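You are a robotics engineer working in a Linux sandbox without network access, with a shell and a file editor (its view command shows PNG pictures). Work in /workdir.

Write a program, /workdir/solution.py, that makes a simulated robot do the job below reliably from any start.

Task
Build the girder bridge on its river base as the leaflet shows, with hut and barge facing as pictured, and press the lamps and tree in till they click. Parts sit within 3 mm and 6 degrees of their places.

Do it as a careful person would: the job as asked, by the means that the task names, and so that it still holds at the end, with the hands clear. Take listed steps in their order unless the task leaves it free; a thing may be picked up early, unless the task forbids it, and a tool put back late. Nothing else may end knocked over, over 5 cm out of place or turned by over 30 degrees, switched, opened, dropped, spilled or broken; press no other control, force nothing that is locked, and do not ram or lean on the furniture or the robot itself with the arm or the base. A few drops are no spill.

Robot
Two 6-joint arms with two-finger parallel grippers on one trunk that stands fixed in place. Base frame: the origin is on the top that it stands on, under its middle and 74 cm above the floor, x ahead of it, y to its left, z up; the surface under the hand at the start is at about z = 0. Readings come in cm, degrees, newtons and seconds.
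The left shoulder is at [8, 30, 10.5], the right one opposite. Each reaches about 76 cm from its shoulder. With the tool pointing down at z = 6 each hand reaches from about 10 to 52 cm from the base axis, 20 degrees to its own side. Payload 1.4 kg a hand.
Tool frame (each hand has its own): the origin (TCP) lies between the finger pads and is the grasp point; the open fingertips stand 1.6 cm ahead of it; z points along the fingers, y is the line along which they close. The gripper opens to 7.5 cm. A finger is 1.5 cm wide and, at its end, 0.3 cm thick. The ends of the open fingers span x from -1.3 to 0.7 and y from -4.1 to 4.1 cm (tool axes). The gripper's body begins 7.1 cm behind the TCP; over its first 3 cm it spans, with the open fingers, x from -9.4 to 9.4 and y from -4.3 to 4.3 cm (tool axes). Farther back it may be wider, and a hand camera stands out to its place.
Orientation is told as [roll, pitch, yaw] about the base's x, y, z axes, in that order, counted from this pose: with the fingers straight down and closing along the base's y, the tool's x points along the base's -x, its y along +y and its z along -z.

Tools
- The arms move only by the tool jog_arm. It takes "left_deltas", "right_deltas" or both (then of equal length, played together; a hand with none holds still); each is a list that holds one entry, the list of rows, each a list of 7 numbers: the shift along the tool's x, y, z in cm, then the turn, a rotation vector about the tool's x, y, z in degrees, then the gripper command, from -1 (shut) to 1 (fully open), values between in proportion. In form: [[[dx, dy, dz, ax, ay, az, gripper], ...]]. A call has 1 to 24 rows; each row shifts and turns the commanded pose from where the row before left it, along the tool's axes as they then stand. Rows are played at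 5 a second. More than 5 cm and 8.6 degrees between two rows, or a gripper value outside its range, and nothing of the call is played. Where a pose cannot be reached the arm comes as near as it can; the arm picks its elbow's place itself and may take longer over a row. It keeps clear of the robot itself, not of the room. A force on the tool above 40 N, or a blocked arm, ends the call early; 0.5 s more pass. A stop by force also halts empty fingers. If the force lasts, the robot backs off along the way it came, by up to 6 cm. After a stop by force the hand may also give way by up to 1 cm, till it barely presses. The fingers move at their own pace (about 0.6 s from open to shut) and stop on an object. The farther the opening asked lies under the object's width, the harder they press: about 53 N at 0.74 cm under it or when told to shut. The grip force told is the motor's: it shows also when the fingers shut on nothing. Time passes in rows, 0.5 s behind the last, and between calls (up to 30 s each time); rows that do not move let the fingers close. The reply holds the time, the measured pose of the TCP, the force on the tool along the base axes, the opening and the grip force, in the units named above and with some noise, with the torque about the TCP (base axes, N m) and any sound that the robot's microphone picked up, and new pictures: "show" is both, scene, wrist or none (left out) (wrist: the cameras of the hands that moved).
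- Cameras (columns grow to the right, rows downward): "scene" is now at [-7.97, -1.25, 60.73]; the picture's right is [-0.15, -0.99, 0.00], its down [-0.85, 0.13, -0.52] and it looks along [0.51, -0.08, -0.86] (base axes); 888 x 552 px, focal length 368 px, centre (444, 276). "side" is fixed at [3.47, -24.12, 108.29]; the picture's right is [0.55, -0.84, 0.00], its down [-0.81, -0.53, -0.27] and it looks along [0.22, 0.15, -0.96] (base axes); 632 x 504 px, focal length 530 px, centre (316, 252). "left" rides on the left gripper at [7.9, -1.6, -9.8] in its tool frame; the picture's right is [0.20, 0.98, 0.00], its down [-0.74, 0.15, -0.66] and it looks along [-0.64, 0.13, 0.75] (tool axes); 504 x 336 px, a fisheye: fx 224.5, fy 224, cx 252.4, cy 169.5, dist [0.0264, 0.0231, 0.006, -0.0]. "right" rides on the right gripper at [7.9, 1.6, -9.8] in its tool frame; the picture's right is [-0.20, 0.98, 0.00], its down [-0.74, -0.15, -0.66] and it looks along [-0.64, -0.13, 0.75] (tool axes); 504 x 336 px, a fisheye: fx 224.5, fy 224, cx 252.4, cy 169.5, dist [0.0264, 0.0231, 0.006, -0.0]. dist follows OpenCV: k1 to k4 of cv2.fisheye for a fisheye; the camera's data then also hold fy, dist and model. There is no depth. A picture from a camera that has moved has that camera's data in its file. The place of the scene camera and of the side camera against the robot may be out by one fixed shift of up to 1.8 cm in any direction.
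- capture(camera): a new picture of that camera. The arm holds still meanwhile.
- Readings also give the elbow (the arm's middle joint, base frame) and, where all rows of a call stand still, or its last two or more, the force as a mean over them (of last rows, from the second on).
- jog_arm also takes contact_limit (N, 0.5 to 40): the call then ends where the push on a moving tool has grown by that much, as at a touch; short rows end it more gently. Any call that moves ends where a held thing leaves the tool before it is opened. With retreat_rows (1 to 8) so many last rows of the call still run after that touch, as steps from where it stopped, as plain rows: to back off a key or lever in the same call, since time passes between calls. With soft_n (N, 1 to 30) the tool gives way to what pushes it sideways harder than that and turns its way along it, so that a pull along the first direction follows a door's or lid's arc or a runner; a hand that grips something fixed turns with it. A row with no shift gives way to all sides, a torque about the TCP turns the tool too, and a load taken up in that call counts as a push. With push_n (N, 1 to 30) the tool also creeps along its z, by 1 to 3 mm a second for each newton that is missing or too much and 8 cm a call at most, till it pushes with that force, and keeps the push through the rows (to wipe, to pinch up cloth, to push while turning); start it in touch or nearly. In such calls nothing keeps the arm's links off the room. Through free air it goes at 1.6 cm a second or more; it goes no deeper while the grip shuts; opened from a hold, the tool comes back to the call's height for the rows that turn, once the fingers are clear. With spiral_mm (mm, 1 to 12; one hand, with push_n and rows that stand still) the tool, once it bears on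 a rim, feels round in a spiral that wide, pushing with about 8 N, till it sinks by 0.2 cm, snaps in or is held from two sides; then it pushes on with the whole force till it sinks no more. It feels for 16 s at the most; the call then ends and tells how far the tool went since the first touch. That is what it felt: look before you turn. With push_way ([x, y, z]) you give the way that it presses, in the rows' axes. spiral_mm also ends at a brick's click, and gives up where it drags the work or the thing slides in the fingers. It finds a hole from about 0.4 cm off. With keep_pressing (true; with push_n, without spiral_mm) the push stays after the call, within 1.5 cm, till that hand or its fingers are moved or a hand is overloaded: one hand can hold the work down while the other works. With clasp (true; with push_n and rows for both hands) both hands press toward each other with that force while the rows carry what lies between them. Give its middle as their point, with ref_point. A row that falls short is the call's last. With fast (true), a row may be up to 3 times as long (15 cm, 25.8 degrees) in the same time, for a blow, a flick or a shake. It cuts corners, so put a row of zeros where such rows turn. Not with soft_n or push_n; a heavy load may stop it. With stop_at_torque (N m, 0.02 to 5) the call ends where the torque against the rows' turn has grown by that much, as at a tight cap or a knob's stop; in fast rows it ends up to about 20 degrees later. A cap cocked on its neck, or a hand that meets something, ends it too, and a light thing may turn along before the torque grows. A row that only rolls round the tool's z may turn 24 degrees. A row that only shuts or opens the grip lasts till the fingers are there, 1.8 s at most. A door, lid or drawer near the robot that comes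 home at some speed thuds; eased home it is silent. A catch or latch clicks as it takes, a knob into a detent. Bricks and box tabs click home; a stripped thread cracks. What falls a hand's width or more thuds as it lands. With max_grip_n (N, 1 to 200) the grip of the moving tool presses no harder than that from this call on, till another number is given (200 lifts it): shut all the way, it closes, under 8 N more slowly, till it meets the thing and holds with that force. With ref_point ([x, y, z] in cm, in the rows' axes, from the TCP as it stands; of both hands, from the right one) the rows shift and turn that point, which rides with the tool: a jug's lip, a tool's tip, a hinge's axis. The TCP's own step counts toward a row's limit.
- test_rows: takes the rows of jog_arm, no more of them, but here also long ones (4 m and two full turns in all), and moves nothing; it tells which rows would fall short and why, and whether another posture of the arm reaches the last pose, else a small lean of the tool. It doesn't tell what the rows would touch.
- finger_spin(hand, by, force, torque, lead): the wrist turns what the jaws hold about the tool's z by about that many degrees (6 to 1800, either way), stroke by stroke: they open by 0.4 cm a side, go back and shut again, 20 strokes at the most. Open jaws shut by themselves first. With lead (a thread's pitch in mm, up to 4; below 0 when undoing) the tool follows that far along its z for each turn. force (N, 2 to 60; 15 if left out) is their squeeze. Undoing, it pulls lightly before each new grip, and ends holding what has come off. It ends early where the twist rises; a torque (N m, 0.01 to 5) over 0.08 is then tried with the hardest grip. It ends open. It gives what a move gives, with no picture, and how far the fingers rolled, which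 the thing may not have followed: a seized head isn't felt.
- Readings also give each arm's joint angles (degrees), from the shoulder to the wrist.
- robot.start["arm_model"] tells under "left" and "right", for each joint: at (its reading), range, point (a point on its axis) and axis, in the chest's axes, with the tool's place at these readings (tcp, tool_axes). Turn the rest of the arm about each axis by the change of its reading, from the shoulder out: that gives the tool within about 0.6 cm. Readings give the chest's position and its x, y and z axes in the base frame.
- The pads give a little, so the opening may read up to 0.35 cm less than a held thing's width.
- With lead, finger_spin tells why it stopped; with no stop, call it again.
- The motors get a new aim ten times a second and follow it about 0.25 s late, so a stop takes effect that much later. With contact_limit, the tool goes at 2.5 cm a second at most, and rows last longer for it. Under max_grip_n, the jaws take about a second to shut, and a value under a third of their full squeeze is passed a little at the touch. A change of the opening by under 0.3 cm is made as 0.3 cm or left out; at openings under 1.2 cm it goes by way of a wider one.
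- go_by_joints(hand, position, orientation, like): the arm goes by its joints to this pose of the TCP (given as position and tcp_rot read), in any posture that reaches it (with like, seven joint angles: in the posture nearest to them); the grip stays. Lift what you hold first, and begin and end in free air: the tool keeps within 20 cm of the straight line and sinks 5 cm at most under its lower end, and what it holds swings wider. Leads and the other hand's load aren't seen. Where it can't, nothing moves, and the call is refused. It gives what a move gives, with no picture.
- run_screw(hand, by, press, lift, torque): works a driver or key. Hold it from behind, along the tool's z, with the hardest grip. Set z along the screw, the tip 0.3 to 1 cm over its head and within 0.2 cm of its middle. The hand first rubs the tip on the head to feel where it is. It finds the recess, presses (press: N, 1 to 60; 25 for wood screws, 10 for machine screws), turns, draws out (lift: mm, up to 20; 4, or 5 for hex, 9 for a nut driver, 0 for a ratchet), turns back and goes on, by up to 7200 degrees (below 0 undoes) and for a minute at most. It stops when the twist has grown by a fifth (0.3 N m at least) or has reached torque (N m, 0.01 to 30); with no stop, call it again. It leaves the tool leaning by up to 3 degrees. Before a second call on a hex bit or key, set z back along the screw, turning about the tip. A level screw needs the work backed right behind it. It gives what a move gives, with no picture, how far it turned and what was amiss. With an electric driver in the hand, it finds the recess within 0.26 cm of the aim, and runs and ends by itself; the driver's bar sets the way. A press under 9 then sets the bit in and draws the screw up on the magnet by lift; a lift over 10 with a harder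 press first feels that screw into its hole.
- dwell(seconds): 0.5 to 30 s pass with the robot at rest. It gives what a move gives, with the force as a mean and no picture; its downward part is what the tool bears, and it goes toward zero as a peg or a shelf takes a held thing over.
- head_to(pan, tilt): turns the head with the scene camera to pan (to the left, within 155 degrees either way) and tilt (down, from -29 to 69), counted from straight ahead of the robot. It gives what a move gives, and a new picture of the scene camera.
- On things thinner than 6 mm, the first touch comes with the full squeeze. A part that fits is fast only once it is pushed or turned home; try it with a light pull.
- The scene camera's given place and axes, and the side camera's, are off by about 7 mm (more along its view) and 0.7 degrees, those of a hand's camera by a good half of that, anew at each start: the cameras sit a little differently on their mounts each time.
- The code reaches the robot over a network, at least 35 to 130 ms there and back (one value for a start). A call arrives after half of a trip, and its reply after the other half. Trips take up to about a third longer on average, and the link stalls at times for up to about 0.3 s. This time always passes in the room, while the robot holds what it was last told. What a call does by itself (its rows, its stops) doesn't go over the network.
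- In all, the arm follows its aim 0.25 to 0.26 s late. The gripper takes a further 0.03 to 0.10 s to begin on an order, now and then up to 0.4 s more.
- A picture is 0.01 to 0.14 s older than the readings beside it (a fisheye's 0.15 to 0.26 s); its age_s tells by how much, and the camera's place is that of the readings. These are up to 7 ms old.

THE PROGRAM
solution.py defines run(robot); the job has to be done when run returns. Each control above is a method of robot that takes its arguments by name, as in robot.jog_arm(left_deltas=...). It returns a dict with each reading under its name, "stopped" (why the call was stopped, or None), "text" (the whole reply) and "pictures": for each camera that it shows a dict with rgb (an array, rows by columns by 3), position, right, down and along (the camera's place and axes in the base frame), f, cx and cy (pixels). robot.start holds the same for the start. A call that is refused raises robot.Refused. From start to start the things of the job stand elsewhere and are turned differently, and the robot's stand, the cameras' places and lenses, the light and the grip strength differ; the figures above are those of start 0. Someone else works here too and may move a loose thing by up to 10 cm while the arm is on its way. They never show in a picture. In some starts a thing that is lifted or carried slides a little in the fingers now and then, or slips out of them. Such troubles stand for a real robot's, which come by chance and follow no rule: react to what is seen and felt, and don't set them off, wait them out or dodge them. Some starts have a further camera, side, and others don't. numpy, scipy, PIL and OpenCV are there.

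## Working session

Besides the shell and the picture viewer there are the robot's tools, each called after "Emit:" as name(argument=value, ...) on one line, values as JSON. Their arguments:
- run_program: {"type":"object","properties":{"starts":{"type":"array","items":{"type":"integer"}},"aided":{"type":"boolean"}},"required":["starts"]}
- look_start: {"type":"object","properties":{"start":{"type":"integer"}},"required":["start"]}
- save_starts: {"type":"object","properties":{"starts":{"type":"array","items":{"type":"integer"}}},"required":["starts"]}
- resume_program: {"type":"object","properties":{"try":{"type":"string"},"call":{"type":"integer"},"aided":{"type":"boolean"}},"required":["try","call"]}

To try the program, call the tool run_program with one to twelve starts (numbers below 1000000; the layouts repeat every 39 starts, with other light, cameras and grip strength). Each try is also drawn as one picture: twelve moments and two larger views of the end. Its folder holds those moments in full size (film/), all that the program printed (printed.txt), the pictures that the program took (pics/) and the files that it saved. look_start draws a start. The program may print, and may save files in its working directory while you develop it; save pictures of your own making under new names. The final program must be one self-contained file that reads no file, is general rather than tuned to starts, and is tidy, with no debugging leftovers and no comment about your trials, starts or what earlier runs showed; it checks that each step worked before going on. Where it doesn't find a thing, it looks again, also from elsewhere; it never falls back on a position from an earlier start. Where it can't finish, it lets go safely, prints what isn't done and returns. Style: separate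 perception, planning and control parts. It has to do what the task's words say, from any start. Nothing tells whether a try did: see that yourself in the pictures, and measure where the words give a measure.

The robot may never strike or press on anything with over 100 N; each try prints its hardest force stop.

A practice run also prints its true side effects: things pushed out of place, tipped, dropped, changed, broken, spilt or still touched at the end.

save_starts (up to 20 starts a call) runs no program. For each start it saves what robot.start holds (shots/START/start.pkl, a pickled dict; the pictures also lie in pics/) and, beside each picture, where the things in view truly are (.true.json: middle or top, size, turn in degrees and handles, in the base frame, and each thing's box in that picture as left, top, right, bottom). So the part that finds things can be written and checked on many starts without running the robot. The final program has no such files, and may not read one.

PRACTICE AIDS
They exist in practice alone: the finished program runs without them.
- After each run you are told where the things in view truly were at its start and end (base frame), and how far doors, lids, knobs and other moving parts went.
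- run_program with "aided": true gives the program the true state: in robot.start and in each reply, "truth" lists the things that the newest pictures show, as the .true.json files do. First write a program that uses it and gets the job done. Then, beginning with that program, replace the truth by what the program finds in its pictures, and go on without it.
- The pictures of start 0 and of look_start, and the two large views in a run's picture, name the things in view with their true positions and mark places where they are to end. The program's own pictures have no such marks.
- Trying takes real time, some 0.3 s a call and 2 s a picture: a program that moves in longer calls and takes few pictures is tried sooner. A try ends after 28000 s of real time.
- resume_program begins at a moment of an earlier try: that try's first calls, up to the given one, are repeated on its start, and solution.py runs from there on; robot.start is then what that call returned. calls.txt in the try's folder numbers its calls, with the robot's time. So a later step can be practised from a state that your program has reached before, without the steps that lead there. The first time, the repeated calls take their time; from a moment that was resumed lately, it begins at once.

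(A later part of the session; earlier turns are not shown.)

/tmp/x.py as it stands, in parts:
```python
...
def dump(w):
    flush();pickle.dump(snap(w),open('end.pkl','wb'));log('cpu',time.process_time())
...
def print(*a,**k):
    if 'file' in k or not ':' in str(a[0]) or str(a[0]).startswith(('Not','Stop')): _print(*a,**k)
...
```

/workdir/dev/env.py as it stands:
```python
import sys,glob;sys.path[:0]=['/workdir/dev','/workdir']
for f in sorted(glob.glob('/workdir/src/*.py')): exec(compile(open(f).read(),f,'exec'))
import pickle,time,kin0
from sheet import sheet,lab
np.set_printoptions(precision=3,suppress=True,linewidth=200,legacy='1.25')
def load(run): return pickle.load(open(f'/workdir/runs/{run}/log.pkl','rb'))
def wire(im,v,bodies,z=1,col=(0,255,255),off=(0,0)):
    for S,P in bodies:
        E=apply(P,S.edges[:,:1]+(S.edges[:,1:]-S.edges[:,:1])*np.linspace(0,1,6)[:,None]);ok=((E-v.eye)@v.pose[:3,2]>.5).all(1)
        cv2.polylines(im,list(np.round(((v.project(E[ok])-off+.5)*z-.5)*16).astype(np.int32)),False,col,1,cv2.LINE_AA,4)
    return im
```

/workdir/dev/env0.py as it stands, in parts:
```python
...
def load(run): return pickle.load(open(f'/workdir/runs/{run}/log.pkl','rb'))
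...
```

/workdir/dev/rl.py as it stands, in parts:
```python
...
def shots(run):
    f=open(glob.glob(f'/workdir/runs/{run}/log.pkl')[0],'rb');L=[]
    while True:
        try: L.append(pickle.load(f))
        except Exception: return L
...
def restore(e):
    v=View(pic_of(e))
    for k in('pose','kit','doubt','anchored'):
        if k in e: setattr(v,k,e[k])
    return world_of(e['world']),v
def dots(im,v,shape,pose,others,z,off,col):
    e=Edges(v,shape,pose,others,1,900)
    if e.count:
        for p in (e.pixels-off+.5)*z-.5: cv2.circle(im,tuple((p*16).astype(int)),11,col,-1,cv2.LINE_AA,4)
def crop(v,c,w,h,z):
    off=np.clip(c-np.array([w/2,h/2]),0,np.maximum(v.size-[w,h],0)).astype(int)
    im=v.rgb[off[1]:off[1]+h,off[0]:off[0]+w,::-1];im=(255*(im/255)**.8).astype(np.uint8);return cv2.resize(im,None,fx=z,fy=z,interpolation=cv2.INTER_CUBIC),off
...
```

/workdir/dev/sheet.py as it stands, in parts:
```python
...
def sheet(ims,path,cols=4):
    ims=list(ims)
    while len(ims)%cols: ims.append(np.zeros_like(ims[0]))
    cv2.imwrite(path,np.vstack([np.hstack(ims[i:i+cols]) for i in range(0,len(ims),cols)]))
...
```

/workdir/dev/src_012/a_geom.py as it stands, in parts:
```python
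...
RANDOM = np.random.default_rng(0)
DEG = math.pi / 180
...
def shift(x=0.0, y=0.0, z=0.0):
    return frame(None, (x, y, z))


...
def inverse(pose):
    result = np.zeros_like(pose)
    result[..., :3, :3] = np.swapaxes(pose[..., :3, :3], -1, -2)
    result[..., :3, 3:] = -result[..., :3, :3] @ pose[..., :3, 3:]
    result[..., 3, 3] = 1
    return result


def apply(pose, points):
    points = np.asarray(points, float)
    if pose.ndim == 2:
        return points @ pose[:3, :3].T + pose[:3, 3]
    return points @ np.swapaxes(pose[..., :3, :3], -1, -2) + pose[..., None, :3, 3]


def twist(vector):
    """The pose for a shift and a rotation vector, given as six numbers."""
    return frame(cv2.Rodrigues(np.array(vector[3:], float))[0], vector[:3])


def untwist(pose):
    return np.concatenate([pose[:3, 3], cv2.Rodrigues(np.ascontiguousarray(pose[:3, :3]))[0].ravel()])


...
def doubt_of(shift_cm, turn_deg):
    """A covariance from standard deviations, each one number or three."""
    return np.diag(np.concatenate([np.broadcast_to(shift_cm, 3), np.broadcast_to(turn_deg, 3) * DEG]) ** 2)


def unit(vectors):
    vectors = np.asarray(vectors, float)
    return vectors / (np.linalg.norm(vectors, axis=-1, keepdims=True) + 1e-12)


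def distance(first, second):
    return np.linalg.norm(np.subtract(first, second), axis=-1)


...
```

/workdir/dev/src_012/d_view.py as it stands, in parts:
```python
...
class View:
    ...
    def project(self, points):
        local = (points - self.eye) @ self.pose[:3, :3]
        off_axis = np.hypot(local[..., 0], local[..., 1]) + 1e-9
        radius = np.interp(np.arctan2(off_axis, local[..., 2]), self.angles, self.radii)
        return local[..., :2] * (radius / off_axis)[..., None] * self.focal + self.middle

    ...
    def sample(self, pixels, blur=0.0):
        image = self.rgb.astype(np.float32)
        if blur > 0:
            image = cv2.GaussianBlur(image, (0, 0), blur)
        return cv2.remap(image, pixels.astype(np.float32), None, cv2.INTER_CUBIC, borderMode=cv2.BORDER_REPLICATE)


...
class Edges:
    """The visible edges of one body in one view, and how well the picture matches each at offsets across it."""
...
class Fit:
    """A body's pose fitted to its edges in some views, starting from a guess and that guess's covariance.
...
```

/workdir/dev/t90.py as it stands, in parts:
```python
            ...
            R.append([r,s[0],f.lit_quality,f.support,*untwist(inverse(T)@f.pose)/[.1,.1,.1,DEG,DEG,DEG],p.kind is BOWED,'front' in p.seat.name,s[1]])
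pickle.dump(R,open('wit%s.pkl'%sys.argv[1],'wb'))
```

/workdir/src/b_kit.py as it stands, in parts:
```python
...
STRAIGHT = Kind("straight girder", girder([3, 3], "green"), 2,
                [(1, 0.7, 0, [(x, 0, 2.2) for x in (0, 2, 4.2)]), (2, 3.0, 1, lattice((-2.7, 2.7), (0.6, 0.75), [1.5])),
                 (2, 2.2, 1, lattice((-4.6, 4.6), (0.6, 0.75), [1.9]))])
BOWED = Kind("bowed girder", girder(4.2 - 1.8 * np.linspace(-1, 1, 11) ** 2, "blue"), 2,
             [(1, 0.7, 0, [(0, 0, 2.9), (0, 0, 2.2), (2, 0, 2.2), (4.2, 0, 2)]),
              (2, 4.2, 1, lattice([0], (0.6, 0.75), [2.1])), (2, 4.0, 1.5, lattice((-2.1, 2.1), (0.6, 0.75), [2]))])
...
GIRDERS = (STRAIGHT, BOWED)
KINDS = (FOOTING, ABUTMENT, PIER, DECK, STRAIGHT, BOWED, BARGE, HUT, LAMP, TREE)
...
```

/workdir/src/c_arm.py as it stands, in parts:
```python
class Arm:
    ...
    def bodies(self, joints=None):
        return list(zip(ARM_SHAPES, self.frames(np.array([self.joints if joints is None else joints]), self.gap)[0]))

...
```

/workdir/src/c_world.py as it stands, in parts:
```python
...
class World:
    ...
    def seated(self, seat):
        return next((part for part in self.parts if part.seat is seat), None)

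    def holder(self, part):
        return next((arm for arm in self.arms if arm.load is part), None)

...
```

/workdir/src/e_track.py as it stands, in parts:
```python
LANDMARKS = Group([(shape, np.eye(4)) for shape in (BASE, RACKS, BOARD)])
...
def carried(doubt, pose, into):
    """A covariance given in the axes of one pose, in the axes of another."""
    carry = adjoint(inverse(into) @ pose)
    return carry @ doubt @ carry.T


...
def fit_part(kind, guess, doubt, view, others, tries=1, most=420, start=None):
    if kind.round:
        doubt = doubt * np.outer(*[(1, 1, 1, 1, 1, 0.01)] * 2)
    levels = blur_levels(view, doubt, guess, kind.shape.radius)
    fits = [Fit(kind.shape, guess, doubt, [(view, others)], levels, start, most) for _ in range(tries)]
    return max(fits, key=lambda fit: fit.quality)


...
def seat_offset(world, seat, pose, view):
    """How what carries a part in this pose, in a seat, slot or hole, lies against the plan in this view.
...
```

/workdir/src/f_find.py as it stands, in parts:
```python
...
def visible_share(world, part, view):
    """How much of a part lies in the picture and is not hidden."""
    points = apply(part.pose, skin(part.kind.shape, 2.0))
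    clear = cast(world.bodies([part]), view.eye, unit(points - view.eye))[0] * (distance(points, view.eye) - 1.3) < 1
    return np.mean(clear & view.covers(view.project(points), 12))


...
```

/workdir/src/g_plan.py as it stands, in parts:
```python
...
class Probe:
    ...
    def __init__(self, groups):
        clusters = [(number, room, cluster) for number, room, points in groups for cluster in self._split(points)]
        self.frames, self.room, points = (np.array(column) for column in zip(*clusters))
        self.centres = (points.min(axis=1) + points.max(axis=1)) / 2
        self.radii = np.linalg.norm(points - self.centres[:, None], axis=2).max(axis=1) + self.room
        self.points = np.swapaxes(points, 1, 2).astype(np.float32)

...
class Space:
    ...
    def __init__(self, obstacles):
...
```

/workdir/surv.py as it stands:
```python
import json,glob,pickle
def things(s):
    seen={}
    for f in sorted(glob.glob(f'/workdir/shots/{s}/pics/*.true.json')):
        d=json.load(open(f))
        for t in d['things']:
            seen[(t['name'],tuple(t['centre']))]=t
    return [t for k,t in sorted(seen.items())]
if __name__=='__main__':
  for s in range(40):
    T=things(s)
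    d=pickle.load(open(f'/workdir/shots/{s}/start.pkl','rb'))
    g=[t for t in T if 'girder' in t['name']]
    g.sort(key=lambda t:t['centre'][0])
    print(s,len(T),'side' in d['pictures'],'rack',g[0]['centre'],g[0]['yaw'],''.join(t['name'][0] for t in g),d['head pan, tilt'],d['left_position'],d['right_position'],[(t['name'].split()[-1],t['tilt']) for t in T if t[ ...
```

View /workdir/v/a.png

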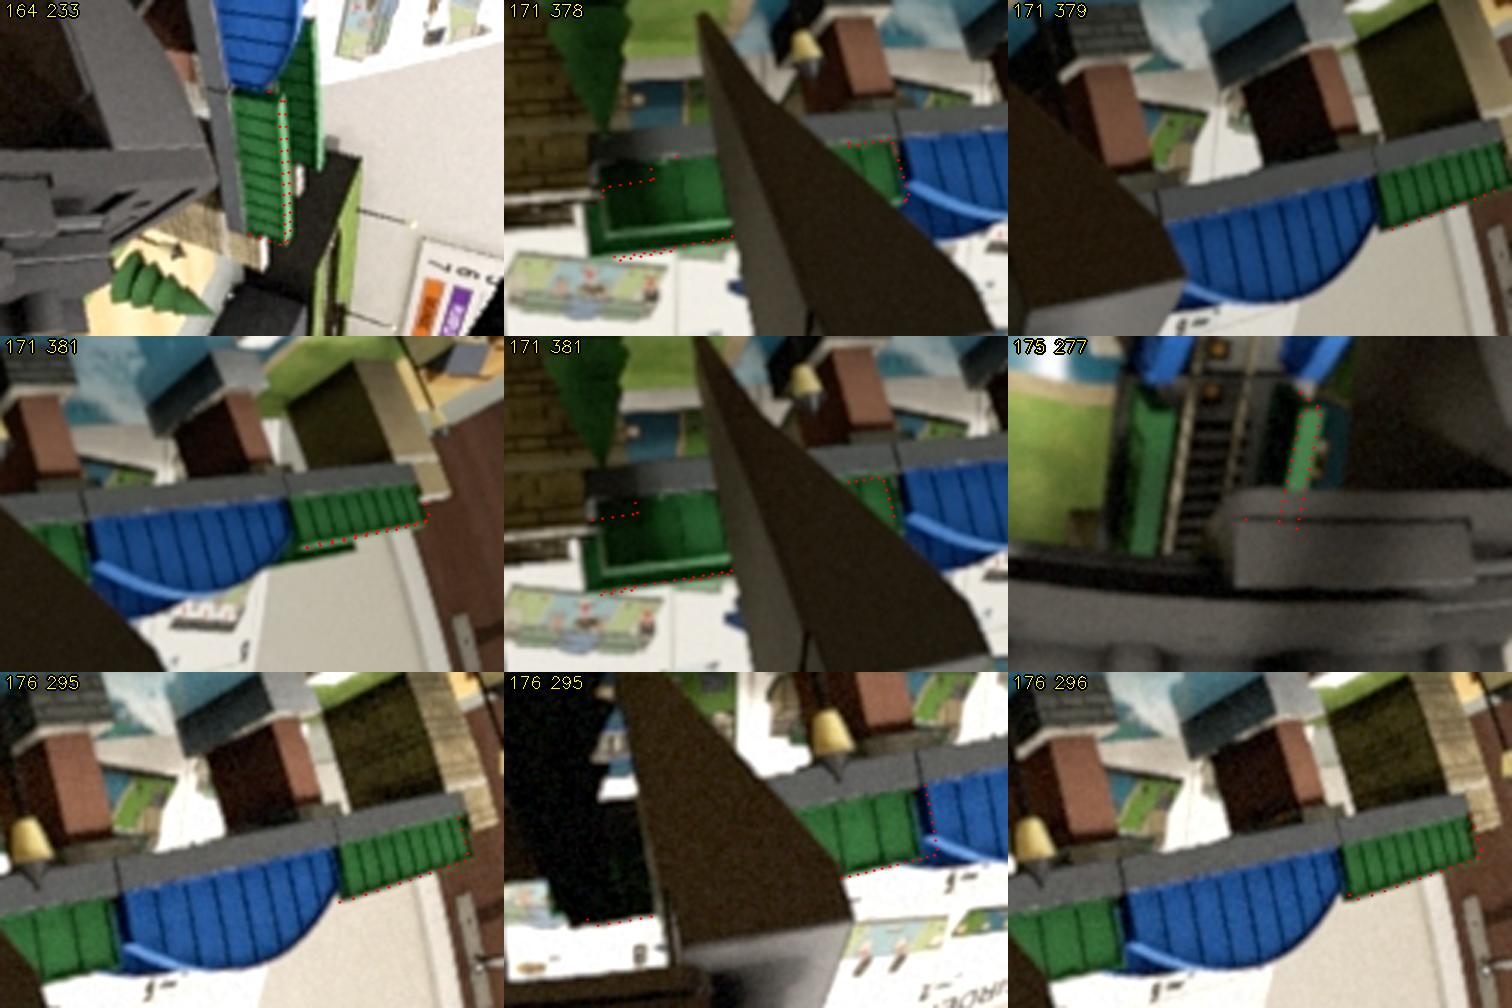

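```bash
cd /workdir/dev; cat > t92.py <<'E'
"""rectified side faces of seated girders"""
from rl import *
np.set_printoptions(precision=2,suppress=True,linewidth=200)
R={STRAIGHT:[],BOWED:[]}
xs,zs=np.arange(-6,6,.025),np.arange(4.6,-.6,-.025)
G=np.stack(np.broadcast_arrays(xs[None],0,zs[:,None]),-1).astype(float)
for d in sorted(glob.glob('/workdir/runs/01[56]_start*')):
    L=shots(d.split('/')[-1])
    for i in range(len(L)-60,len(L)):
        if not L[i]['hand']: continue
        e=L[i];best=None
        for n,P,sure,slack,seat in e['world']['parts']:
            if seat and 'girder' in n and 'front' in seat:
                s=e['pose'][:3,3]-P[:3,3];r=np.linalg.norm(s)
                if -s[0]/r/r>.028: best=1
        if not best: continue
        w,v=restore(L[i])
        for p in w.parts:
            if p.kind not in GIRDERS or not p.seat or 'front' not in p.seat.name: continue
            s=unit(v.eye-p.centre);r=distance(v.eye,p.centre)
            if -s[0]/r<.028 or visible_share(w,p,v)<.9: continue
            T=seat_offset(w,p.seat,p.seat.pose,v)@p.seat.pose
            g=G.copy();g[...,1]=.35*np.sign(apply(inverse(T),v.eye)[1])
            R[p.kind].append((-s[0]/r,d[-3:],i,v.sample(v.project(apply(T,g.reshape(-1,3))).reshape(*g.shape[:2],2))))
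ims=[]
for k in R:
    print(k.name,len(R[k]));seen=set();n=0
    for q,d,i,im in sorted(R[k],key=lambda x:-x[0]):
        if d in seen or n>=8: continue
        seen.add(d);n+=1;ims.append(lab(np.ascontiguousarray((255*(np.clip(im,0,255)/255)**.7).astype(np.uint8)[...,::-1]),'%s %d'%(d,i)))
    ims.append(np.ascontiguousarray((255*(np.clip(np.mean([x[3] for x in R[k]],0),0,255)/255)**.7).astype(np.uint8)[...,::-1]))
pickle.dump({k.name:R[k] for k in R},open('ribs.pkl','wb'))
sheet(ims,'/workdir/v/a.png',3)
E
time python t92.py; sed -n 1,100p ../src/b_kit.py
```

```text
straight girder 101
bowed girder 73
# ======================================================================================================
# The kit, the bench and the robot
# ======================================================================================================

# Each paint's colour on faces that look up and on faces that look sideways. "motley" is any colour at all.
PAINTS = dict(
    motley=((190, 183, 170), (170, 163, 150)), table=((154, 147, 129), (60, 60, 55)),
    board=((220, 180, 110), (74, 50, 20)), beech=((170, 112, 58), (58, 27, 5)),
    grass=((140, 155, 64), (40, 55, 20)), water=((70, 125, 145), (30, 50, 60)),
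    plywood=((212, 182, 132), (70, 60, 40)), black=((32, 27, 22), (11, 8, 4)),
    ring=((150, 110, 30), (100, 70, 15)), brass=((215, 165, 65), (115, 70, 12)),
    concrete=((214, 198, 176), (118, 104, 82)), granite=((90, 82, 68), (50, 42, 30)),
    gneiss=((178, 166, 150), (102, 94, 80)),
    stone=((190, 164, 120), (95, 75, 45)), ballast=((120, 104, 84), (60, 55, 45)),
    sleeper=((52, 38, 28), (16, 10, 6)), rail=((200, 190, 165), (70, 55, 35)),
    brick=((178, 114, 84), (70, 36, 22)), steel=((155, 143, 126), (20, 16, 8)),
    green=((58, 108, 54), (8, 30, 8)), blue=((48, 90, 162), (5, 16, 44)),
    slate=((78, 79, 83), (22, 20, 16)), planks=((222, 200, 155), (128, 104, 66)),
    yellow=((225, 175, 35), (140, 85, 8)), white=((235, 225, 210), (140, 130, 115)),
    fir=((55, 100, 45), (8, 24, 8)), bark=((80, 44, 22), (30, 12, 5)),
    glass=((200, 180, 110), (140, 114, 60)), finger=((56, 52, 48), (28, 24, 19)))
PAINT = {name: number for number, name in enumerate(PAINTS)}
COLOURS = np.array(list(PAINTS.values()), np.float32)

# The kit's frame has its origin on the table under the middle of the river base; the bridge runs along its y.
BOARD_TOP, RACK_TOP, BASE_TOP, SOCKET, PIN = 0.92, 1.73, 2.65, 0.8, 0.7
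BRIDGE_X, FRONT_X, ABUTMENT_Y, PIER_Y, SPAN, SLOT_Y, HUT_Y = 2.8, -4.5, 17.3, 5.5, 11.0, 2.35, 16.5
CABLES_Y = -48
LAMP_HOLES, TREE_HOLE = ((-4.8, 11.2), (-4.8, -11.2)), (-4.5, -16.8)
RACK_SLOTS = [shift(-16.3 + 3.8 * n, 35.2, RACK_TOP - SOCKET) @ turn(2, 90 * DEG) for n in range(6)]
HOLDER_HOLES = [shift(-16.3 + 5.5 * n, 25.5, RACK_TOP - PIN) for n in range(3)]
BASE_HOLES = [shift(*hole, BASE_TOP - PIN) for hole in (*LAMP_HOLES, TREE_HOLE)]


def river_base():
    def socket(x, y, length, width):
        return block(about(x, length + 0.09), about(y, width + 0.09), (BASE_TOP - 0.73, BASE_TOP + 0.003),
                     "black", "plywood")

    height = (BOARD_TOP, BASE_TOP)
    solids = [block(15, (9, 20), height, "black", "grass",
                    [socket(BRIDGE_X, ABUTMENT_Y, 5.6, 4.4), socket(FRONT_X, HUT_Y, 2.4, 3.4)]),
              block(15, (-20, -9), height, "black", "grass", [socket(BRIDGE_X, -ABUTMENT_Y, 5.6, 4.4)]),
              block(15, 18, height, "black", "water",
                    [socket(BRIDGE_X, y, 5.6, 3) for y in (PIER_Y, -PIER_Y)] + [socket(FRONT_X, 0, 2.2, 5.2)])]
    for place in (*LAMP_HOLES, TREE_HOLE):
        solids += [lathe([(0.7, BASE_TOP - 0.1), (0.7, BASE_TOP + 0.01)], "ring", place),
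                   lathe([(0.35, BASE_TOP - 0.1), (0.35, BASE_TOP + 0.02)], "black", place)]
    shape = Shape(solids, [])
    shore = (np.abs(shape.edges[:, 0, 1]) == 9) & (shape.edges[:, 0, 1] == shape.edges[:, 1, 1])
    shape.edges, shape.edge_normals = shape.edges[~shore], shape.edge_normals[~shore]
    return shape


BASE = river_base()
TABLE = Shape([block((-47.9, 31.8), (-150, 55.7), (-20, 0), "table")])
BOARD = Shape([block((-21, 10), 84, (-5, BOARD_TOP), "board")])
RACKS = Shape([block((-17.72, 4.08), (31, 39.4), (BOARD_TOP, RACK_TOP), "beech"),
               block((-17.72, -3.8), (24.1, 26.9), (BOARD_TOP, RACK_TOP), "beech")])
LEAFLET = Shape([block((0, 0.8), 42, (0, 30.3), "motley"), block((0.8, 4), 40, (0, 18), "motley")])
ROOM = Shape([block((32, 60), 400, (-80, 150), "motley"), block((5, 32), 400, (58, 70), "motley"),
              block((16, 31), (-150, -48), (0, 8), "motley"), block((16, 31), (-150, -54), (8, 17), "motley"),
              block((7.1, 16), (-150, -53), (0, 7.4), "motley"), block((10.8, 32), 45, (-5, 0.3), "motley")])
BENCH = [(BASE, np.eye(4)), (RACKS, np.eye(4)), (BOARD, np.eye(4)), (TABLE, np.eye(4)), (ROOM, np.eye(4)),
         (LEAFLET, shift(x=10.3) @ turn(1, 22 * DEG))]


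def ground_height(x, y):
    """The height of table, board, racks or river base at places in the kit's frame."""
    height = np.zeros(np.shape(x))
    for low, high in (*BOARD.boxes, *RACKS.boxes, *BASE.boxes):
        height = np.where((x > low[0]) & (x < high[0]) & (y > low[1]) & (y < high[1]), high[2], height)
    return height


def peg(x, z):
    shank = lattice(about(x, 0.6), about(0, 0.6), (z, z + 0.65))
    return Solid(np.vstack([shank, lattice(about(x, 0.32), about(0, 0.32), [z + 0.8])]), "brass")


def track(ends, sleepers, z):
    return ([block(ends, about(y, 0.12), (z + 0.17, z + 0.42), "rail") for y in (-0.875, 0.875)]
            + [block(about(x, 0.3), 2.9, (z, z + 0.17), "sleeper") for x in sleepers])


def footing(paint, inside):
    return Shape([plinth(3, 5.6, 2.6, paint, "concrete", [block(1.9, 4.3, (1.8, 2.603), inside, paint)])])


def girder(heights, paint):
    outline = [(-5.2, SOCKET), (5.2, SOCKET), *zip(np.linspace(-5.2, 5.2, len(heights)), heights)]
    return Shape([plinth(7, 0.4, SOCKET, paint), Solid([(x, y, z) for x, z in outline for y in (-0.35, 0.35)], paint)])


class Kind:
    """A sort of part, in a frame with the origin under the middle of its foot.

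    turns is the number of turns about z that leave it the same. Each grip is the axis along which the fingers
    close, the width between them, a cost, and the points where the middle of the fingertips may be. other_looks
    are the same shape in other paints.
real	0m24.454s
user	0m22.080s
sys	0m2.155s
```

View /workdir/v/a.png

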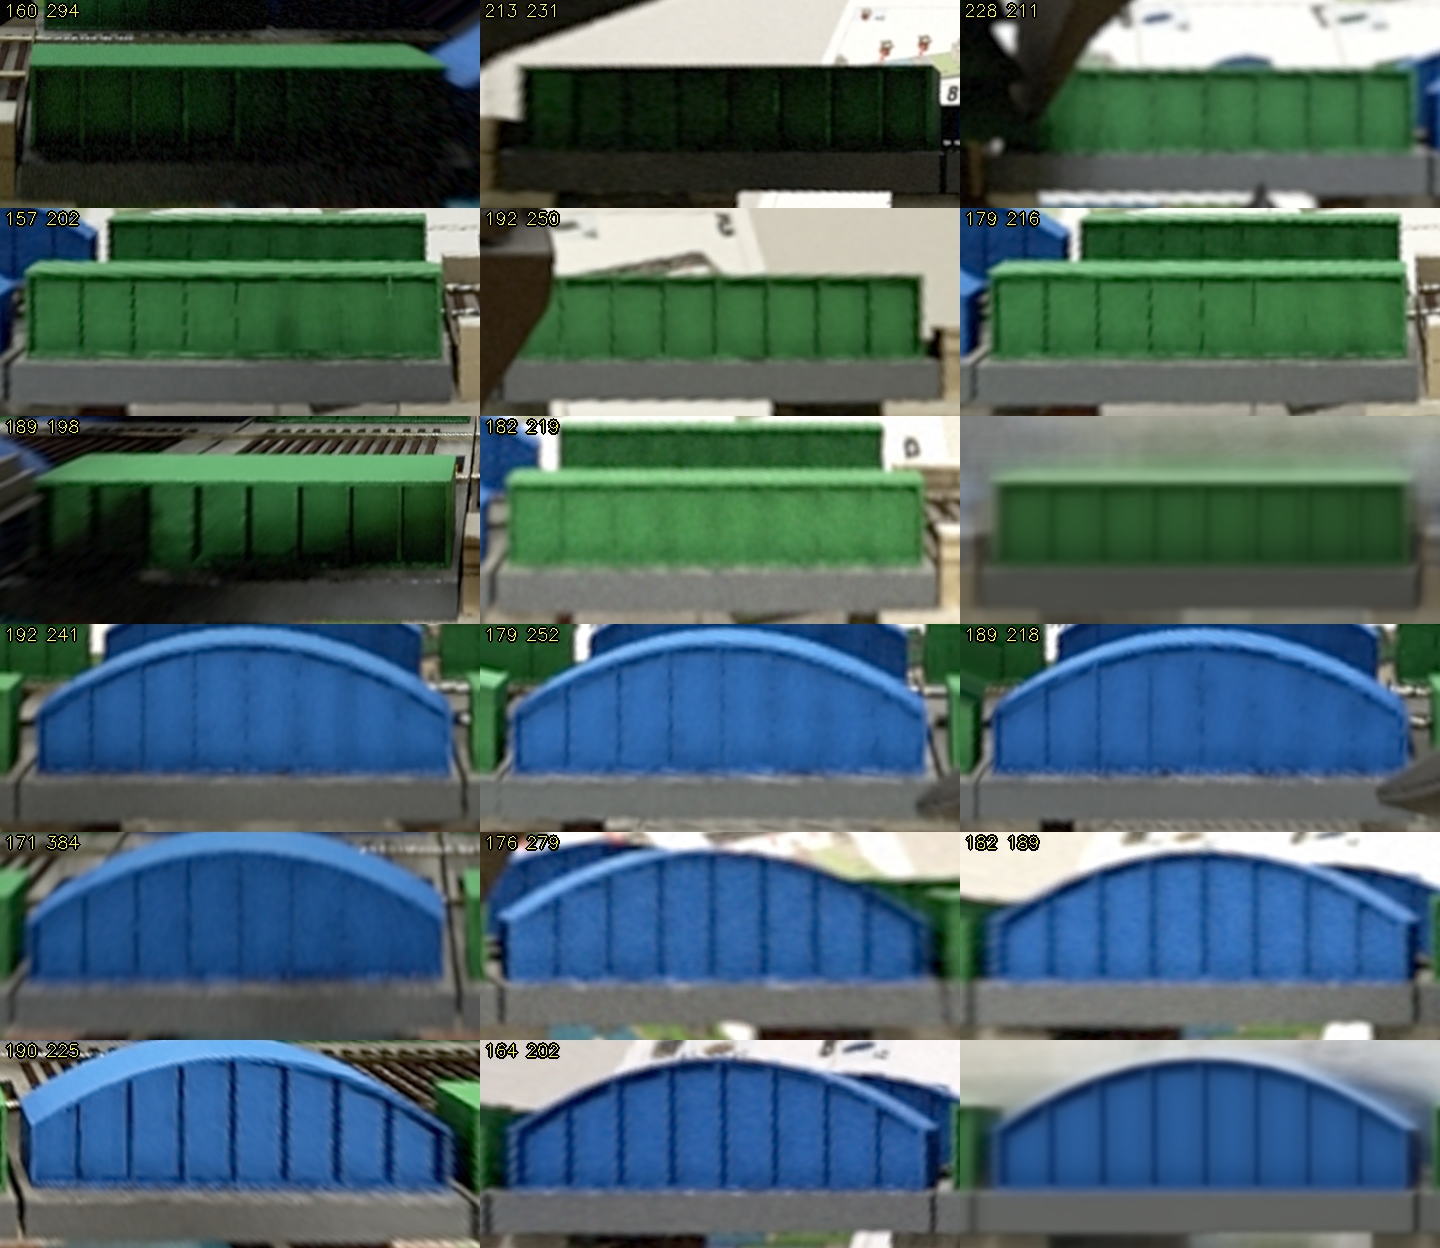

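```bash
cd /workdir/dev; cat sim0.py | head -20; grep -n "shade(" ../src/*.py; cat par.sh; cat > t93.py <<'E'
"""frontal light in the edge model: accuracy of side views of girders, quality of all fits"""
from rl import *
import sim0
np.set_printoptions(precision=2,suppress=True,linewidth=200)
g=Edges.__init__.__globals__;old=g['cast'];K=[0]
def cast2(*a):
    r=old(*a);f=r[3].copy();f[:,2]-=K[0]*np.minimum(f[:,0],0);return (*r[:3],f)
g['cast']=cast2
R=[];Q=[]
for d in sorted(glob.glob('/workdir/runs/01[56]_start*'))[int(sys.argv[1])::2]:
    L=shots(d.split('/')[-1])
    for i in range(20,len(L)):
        if not L[i]['hand']: continue
        e=L[i];best=None
        for n,P,sure,slack,seat in e['world']['parts']:
            if seat and 'girder' in n:
                s=e['pose'][:3,3]-P[:3,3];r=np.linalg.norm(s)
                if -s[0]/r>.55 and r<32 and s[2]/r>.2: best=1
        if not (best or i%25==0): continue
        w,v=restore(L[i])
        if i%25==0:
            for p in w.parts:
                if p.sure and distance(v.eye,p.centre)<22:
                    q=[]
                    for K[0] in (0,.3,.55):
                        f=fit_part(p.kind,p.pose if w.holder(p) else v.kit@p.pose,doubt_of(.12,1.5),v,w.bodies([p]));q+=[f.quality,f.support]
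                    if min(q[1::2])>60: Q.append([KINDS.index(p.kind),*q])
            q=[]
            for K[0] in (0,.3,.55):
                f=Fit(LANDMARKS,v.kit,doubt_of(.1,.2),[(v,w.bodies([s for s,_ in LANDMARKS.members]))]);q+=[f.quality,f.support]
            if min(q[1::2])>60: Q.append([10,*q])
        if not best or i%2: continue
        for p in w.parts:
            if p.kind not in GIRDERS or not p.seat: continue
            s=unit(v.eye-p.centre);r=distance(v.eye,p.centre)
            if s[0]>-.55 or r>32 or s[2]<.15 or visible_share(w,p,v)<.7: continue
            tw=twist(RANDOM.normal(0,1,6)*[.25,0,.25,0,3*DEG,0])
            for K[0] in (0,.3,.55):
                T=seat_offset(w,p.seat,p.seat.pose,v)@p.seat.pose;gs=T@tw
                f=fit_part(p.kind,gs,carried(doubt_of((.35,.04,.35),(.6,6,.6)),gs@shift(z=2.2),gs),v,w.bodies([p]),3)
                R.append([K[0],p.kind is BOWED,r,s[0],f.lit_quality,f.support,*(untwist(inverse(T)@f.pose)/[.1,.1,.1,DEG,DEG,DEG])[::2],int(d[-3:]),i])
pickle.dump((R,Q),open('wit%s.pkl'%sys.argv[1],'wb'))
E
export OMP_NUM_THREADS=1 OPENBLAS_NUM_THREADS=1; time (python t93.py 0 & python t93.py 1; wait)
python - <<'E'
import pickle,numpy as np
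np.set_printoptions(precision=2,suppress=True,linewidth=200)
A=[pickle.load(open('wit%d.pkl'%i,'rb')) for i in (0,1)]
R=np.array(A[0][0]+A[1][0]);Q=np.array(A[0][1]+A[1][1])
for b in (0,1):
  for k in (0,.3,.55):
    r=R[(R[:,0]==k)&(R[:,1]==b)];print(b,k,len(r),'q',np.percentile(r[:,4],[5,50]),'n',np.percentile(r[:,5],[5,50]),'std',r[:,6:9].std(0),'max',abs(r[:,6:9]).max(0))
for k in range(11): print(k,(Q[:,0]==k).sum(),Q[Q[:,0]==k][:,1:].mean(0).round(3).tolist())
E
```

```text
"""offline worlds from truth"""
from env import *
import surv
kits=pickle.load(open('/workdir/dev/kits.pkl','rb'))
NAME={'pier footing':FOOTING,'stone abutment':ABUTMENT,'brick pier':PIER,'track deck':DECK,'straight girder':STRAIGHT,'bowed girder':BOWED,'lineside hut':HUT}
MOUNTS={'left':twist([7.864,-1.629,-9.799,-0.599,-0.488,1.304]),'right':twist([7.875,1.64,-9.734,-0.515,-0.633,1.69])}
TILT=[]
def part_(k,P,s):
    p=Part(k,P);p.sure=True;p.slack=s;return p
def truth_world(s):
    S=inverse(kits[s]['K']);w=World([Arm(h,MOUNTS[h]) for h in HANDS]);w.stand=S;w.wary=False
    for a in w.arms: a.stand=S;a.joints=np.radians([75*a.side,-10,80,70,0,0])
    for t in surv.things(s):
        k=NAME.get(t['name'])
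        if k is None or 'girder' in t['name']: continue
        c=apply(S,t['centre']);r=min(k.rests,key=lambda r:abs(math.acos(np.clip(r[2,2],-1,1))-t['tilt']*DEG))
        P=turn(2,t['yaw']*DEG)@r;P[:3,3]+=c-apply(P,k.shape.centre);P=k.settled(P);P=k.settled(shift(*(c-apply(P,k.shape.centre)))@P);TILT.append((s,k.name,t['tilt'],round(math.acos(np.clip(P[2,2],-1,1))/DEG)));w.parts.append(part_(k,P,.2))
    for k,P in zip((STRAIGHT,BOWED,STRAIGHT,STRAIGHT,BOWED,STRAIGHT),RACK_SLOTS): w.parts.append(part_(k,P,.1))
    for P in HOLDER_HOLES[:2]: w.parts.append(part_(LAMP,P,.1))
    return w
../src/d_view.py:55:def shade(paint, upward):
../src/d_view.py:120:        steps = np.diff(shade(paint, upward) @ View.OPPONENT.T, axis=1)
../src/f_find.py:20:    wanted = tones(shade(paint, normal[:, 2])).reshape(plan.shape) * np.float32([0.2, 1, 1])
../src/f_find.py:103:    image = np.column_stack([shade(paint, normal[:, 2]), np.ones(len(paint))]) * (owner == 0)[:, None]
#!/bin/bash
# par.sh script args... : runs each arg separately, two at a time
s=$1; shift; printf '%s\n' "$@" | xargs -P2 -n1 python $s
0 0 153 q [0.44 0.55] n [57. 95.] std [1.45 0.67 0.37] max [9.74 5.79 1.61]
0 0.3 153 q [0.4  0.54] n [ 61. 100.] std [1.16 0.74 1.48] max [ 6.57  5.83 16.77]
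0 0.55 153 q [0.4  0.54] n [ 60.6 100. ] std [1.06 0.68 1.41] max [ 5.26  5.57 16.89]
1 0 54 q [0.49 0.58] n [49. 91.] std [1.01 0.25 0.89] max [4.19 0.65 3.1 ]
1 0.3 54 q [0.5  0.59] n [47.65 91.5 ] std [0.92 0.28 0.78] max [4.03 0.68 3.09]
1 0.55 54 q [0.5  0.58] n [48.3 89. ] std [1.15 0.3  0.99] max [5.06 0.88 4.6 ]
0 54 [0.618, 117.815, 0.618, 121.019, 0.618, 121.111]
1 89 [0.544, 386.102, 0.534, 391.866, 0.523, 394.74]
2 42 [0.536, 154.405, 0.529, 168.167, 0.525, 168.19]
3 185 [0.526, 616.463, 0.527, 621.898, 0.527, 604.966]
4 140 [0.599, 130.571, 0.595, 132.286, 0.594, 132.143]
5 69 [0.607, 98.942, 0.594, 104.159, 0.592, 104.159]
6 23 [0.5, 159.609, 0.497, 164.435, 0.497, 165.087]
7 20 [0.604, 137.95, 0.606, 136.1, 0.616, 140.0]
8 23 [0.538, 87.0, 0.536, 87.043, 0.54, 85.522]
9 10 [0.521, 102.2, 0.518, 102.1, 0.506, 104.2]
10 228 [0.616, 363.118, 0.618, 363.227, 0.617, 363.256]
real	2m30.228s
user	4m46.280s
sys	0m2.483s
```

```bash
cd /workdir/dev; cat > t94.py <<'E'
from rl import *
np.set_printoptions(precision=2,suppress=True,linewidth=200)
A=[pickle.load(open('wit%d.pkl'%i,'rb')) for i in (0,1)]
R=np.array(A[0][0]+A[1][0]);r=R[R[:,0]==0];print(np.percentile(abs(r[:,6]),[50,75,90,95]),np.percentile(abs(r[:,7]),[50,75,90,95]))
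ims=[];seen=set()
for x in R[(abs(R[:,6])>1.7)|(abs(R[:,7])>2)]:
    st,i=int(x[9]),int(x[10])
    if (st,i//12) in seen: continue
    seen.add((st,i//12))
    L=shots('01[56]_start%d'%st);w,v=restore(L[i])
    p=min([p for p in w.parts if p.kind in GIRDERS],key=lambda p:abs(distance(v.eye,p.centre)-x[2]))
    O=seat_offset(w,p.seat,p.seat.pose,v);T=O@p.seat.pose
    print(x,p.seat.name,v.anchored,untwist(inverse(v.kit@p.seat.pose)@T)[:3]*10)
    im,off=crop(v,v.project(p.centre),168,112,3);d=w.seated(p.seat.hosts[0])
    dots(im,v,p.kind.shape,T@twist([x[6]/10,0,x[7]/10,0,x[8]*DEG,0]),w.bodies([p]),3,off,(0,0,255));dots(im,v,d.kind.shape,O@d.pose,w.bodies([d]),3,off,(0,255,255));ims.append(lab(im,'%s %d'%(st,i)))
sheet(ims[:12],'/workdir/v/a.png',3)
E
python t94.py
```

```text
[0.46 0.85 1.46 3.2 ] [0.21 0.4  0.53 0.65]
[  0.3    0.    25.67  -0.78   0.48  99.    -1.73   0.34   0.39 171.   242.  ] front left straight girder True [-0.19 -0.15  0.02]
[  0.     0.     9.17  -0.65   0.48 144.    -3.3    0.27   0.59 171.   274.  ] front right straight girder True [-0.48 -0.31  0.51]
[  0.     0.     8.9   -0.62   0.46 150.    -4.28   0.07   0.4  171.   282.  ] front right straight girder True [-0.55 -0.24  0.64]
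[  0.3    0.     9.55  -0.63   0.47 124.     1.9    0.27   0.55 171.   294.  ] front right straight girder True [-0.61 -0.4   0.43]
[  0.     0.     9.    -0.63   0.45 149.    -5.18   0.2    0.51 171.   302.  ] front right straight girder True [-0.58 -0.23  0.69]
[  0.3    1.    22.88  -0.71   0.47  73.     1.76  -0.05  -0.41 175.   242.  ] front middle bowed girder True [ 0.04 -0.07  0.27]
[  0.     0.    23.68  -0.83   0.49  63.    -3.5    0.07  -0.39 182.   210.  ] front right straight girder True [-0.09 -0.15 -0.02]
[  0.3    0.    20.42  -0.83   0.31  75.    -3.1    3.9    6.07 190.   192.  ] front left straight girder True [ 0.31 -0.05  0.11]
[  0.     1.    25.27  -0.68   0.64  55.     2.98  -0.18   2.48 187.   208.  ] front middle bowed girder True [-0.06  0.07  0.09]
[  0.     0.    21.63  -0.97   0.44  81.    -1.34   5.79   0.23 187.   248.  ] front left straight girder True [1.16 0.03 0.29]
[  0.     0.    23.02  -0.76   0.57  79.    -3.97  -0.23  -0.25 192.   248.  ] front right straight girder True [-0.07 -0.19  0.11]
[  0.     0.    28.48  -0.85   0.51  56.    -4.83  -0.05  -0.27 228.   194.  ] front left straight girder True [ 0.16 -0.59 -0.29]
[  0.     0.    28.75  -0.85   0.62  60.    -4.49   0.07   0.06 168.   214.  ] front left straight girder True [-0.22 -0.09  0.1 ]
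[  0.     0.    25.27  -0.64   0.5   68.     1.86   0.    -0.14 191.   318.  ] front left straight girder True [0.3  0.16 0.18]
[  0.     0.    30.11  -0.77   0.45  60.     1.91   0.46  -1.33 191.   326.  ] front left straight girder True [ 0.47 -0.45 -0.46]
[  0.     0.    21.96  -0.98   0.53  95.    -1.08   3.91  -0.2  185.   222.  ] front left straight girder True [0.32 0.12 0.05]
[  0.     0.    13.71  -0.71   0.55 168.    -9.74  -0.16  -0.03 185.   232.  ] rear left straight girder True [-0.44 -0.56  0.32]
[  0.     1.    25.6   -0.72   0.58  72.    -1.97   0.1   -1.13 188.   236.  ] rear middle bowed girder True [-0.23 -0.23 -0.02]
[  0.     1.    28.1   -0.62   0.66  57.    -4.19  -0.    -3.1  188.   282.  ] rear middle bowed girder True [ 0.21 -0.31 -0.11]
[  0.     0.    28.61  -0.84   0.43  55.    -4.68   0.43   0.04 193.   208.  ] front left straight girder True [-0.2  -0.42 -0.21]
[  0.     0.    20.83  -0.66   0.52 134.     2.59  -0.1   -0.06 200.   182.  ] rear right straight girder True [-0.57 -1.09  0.14]
[  0.     0.    18.    -0.88   0.43  59.     4.11   0.9    1.59 213.   240.  ] front left straight girder True [-0.41 -0.15  0.07]
```

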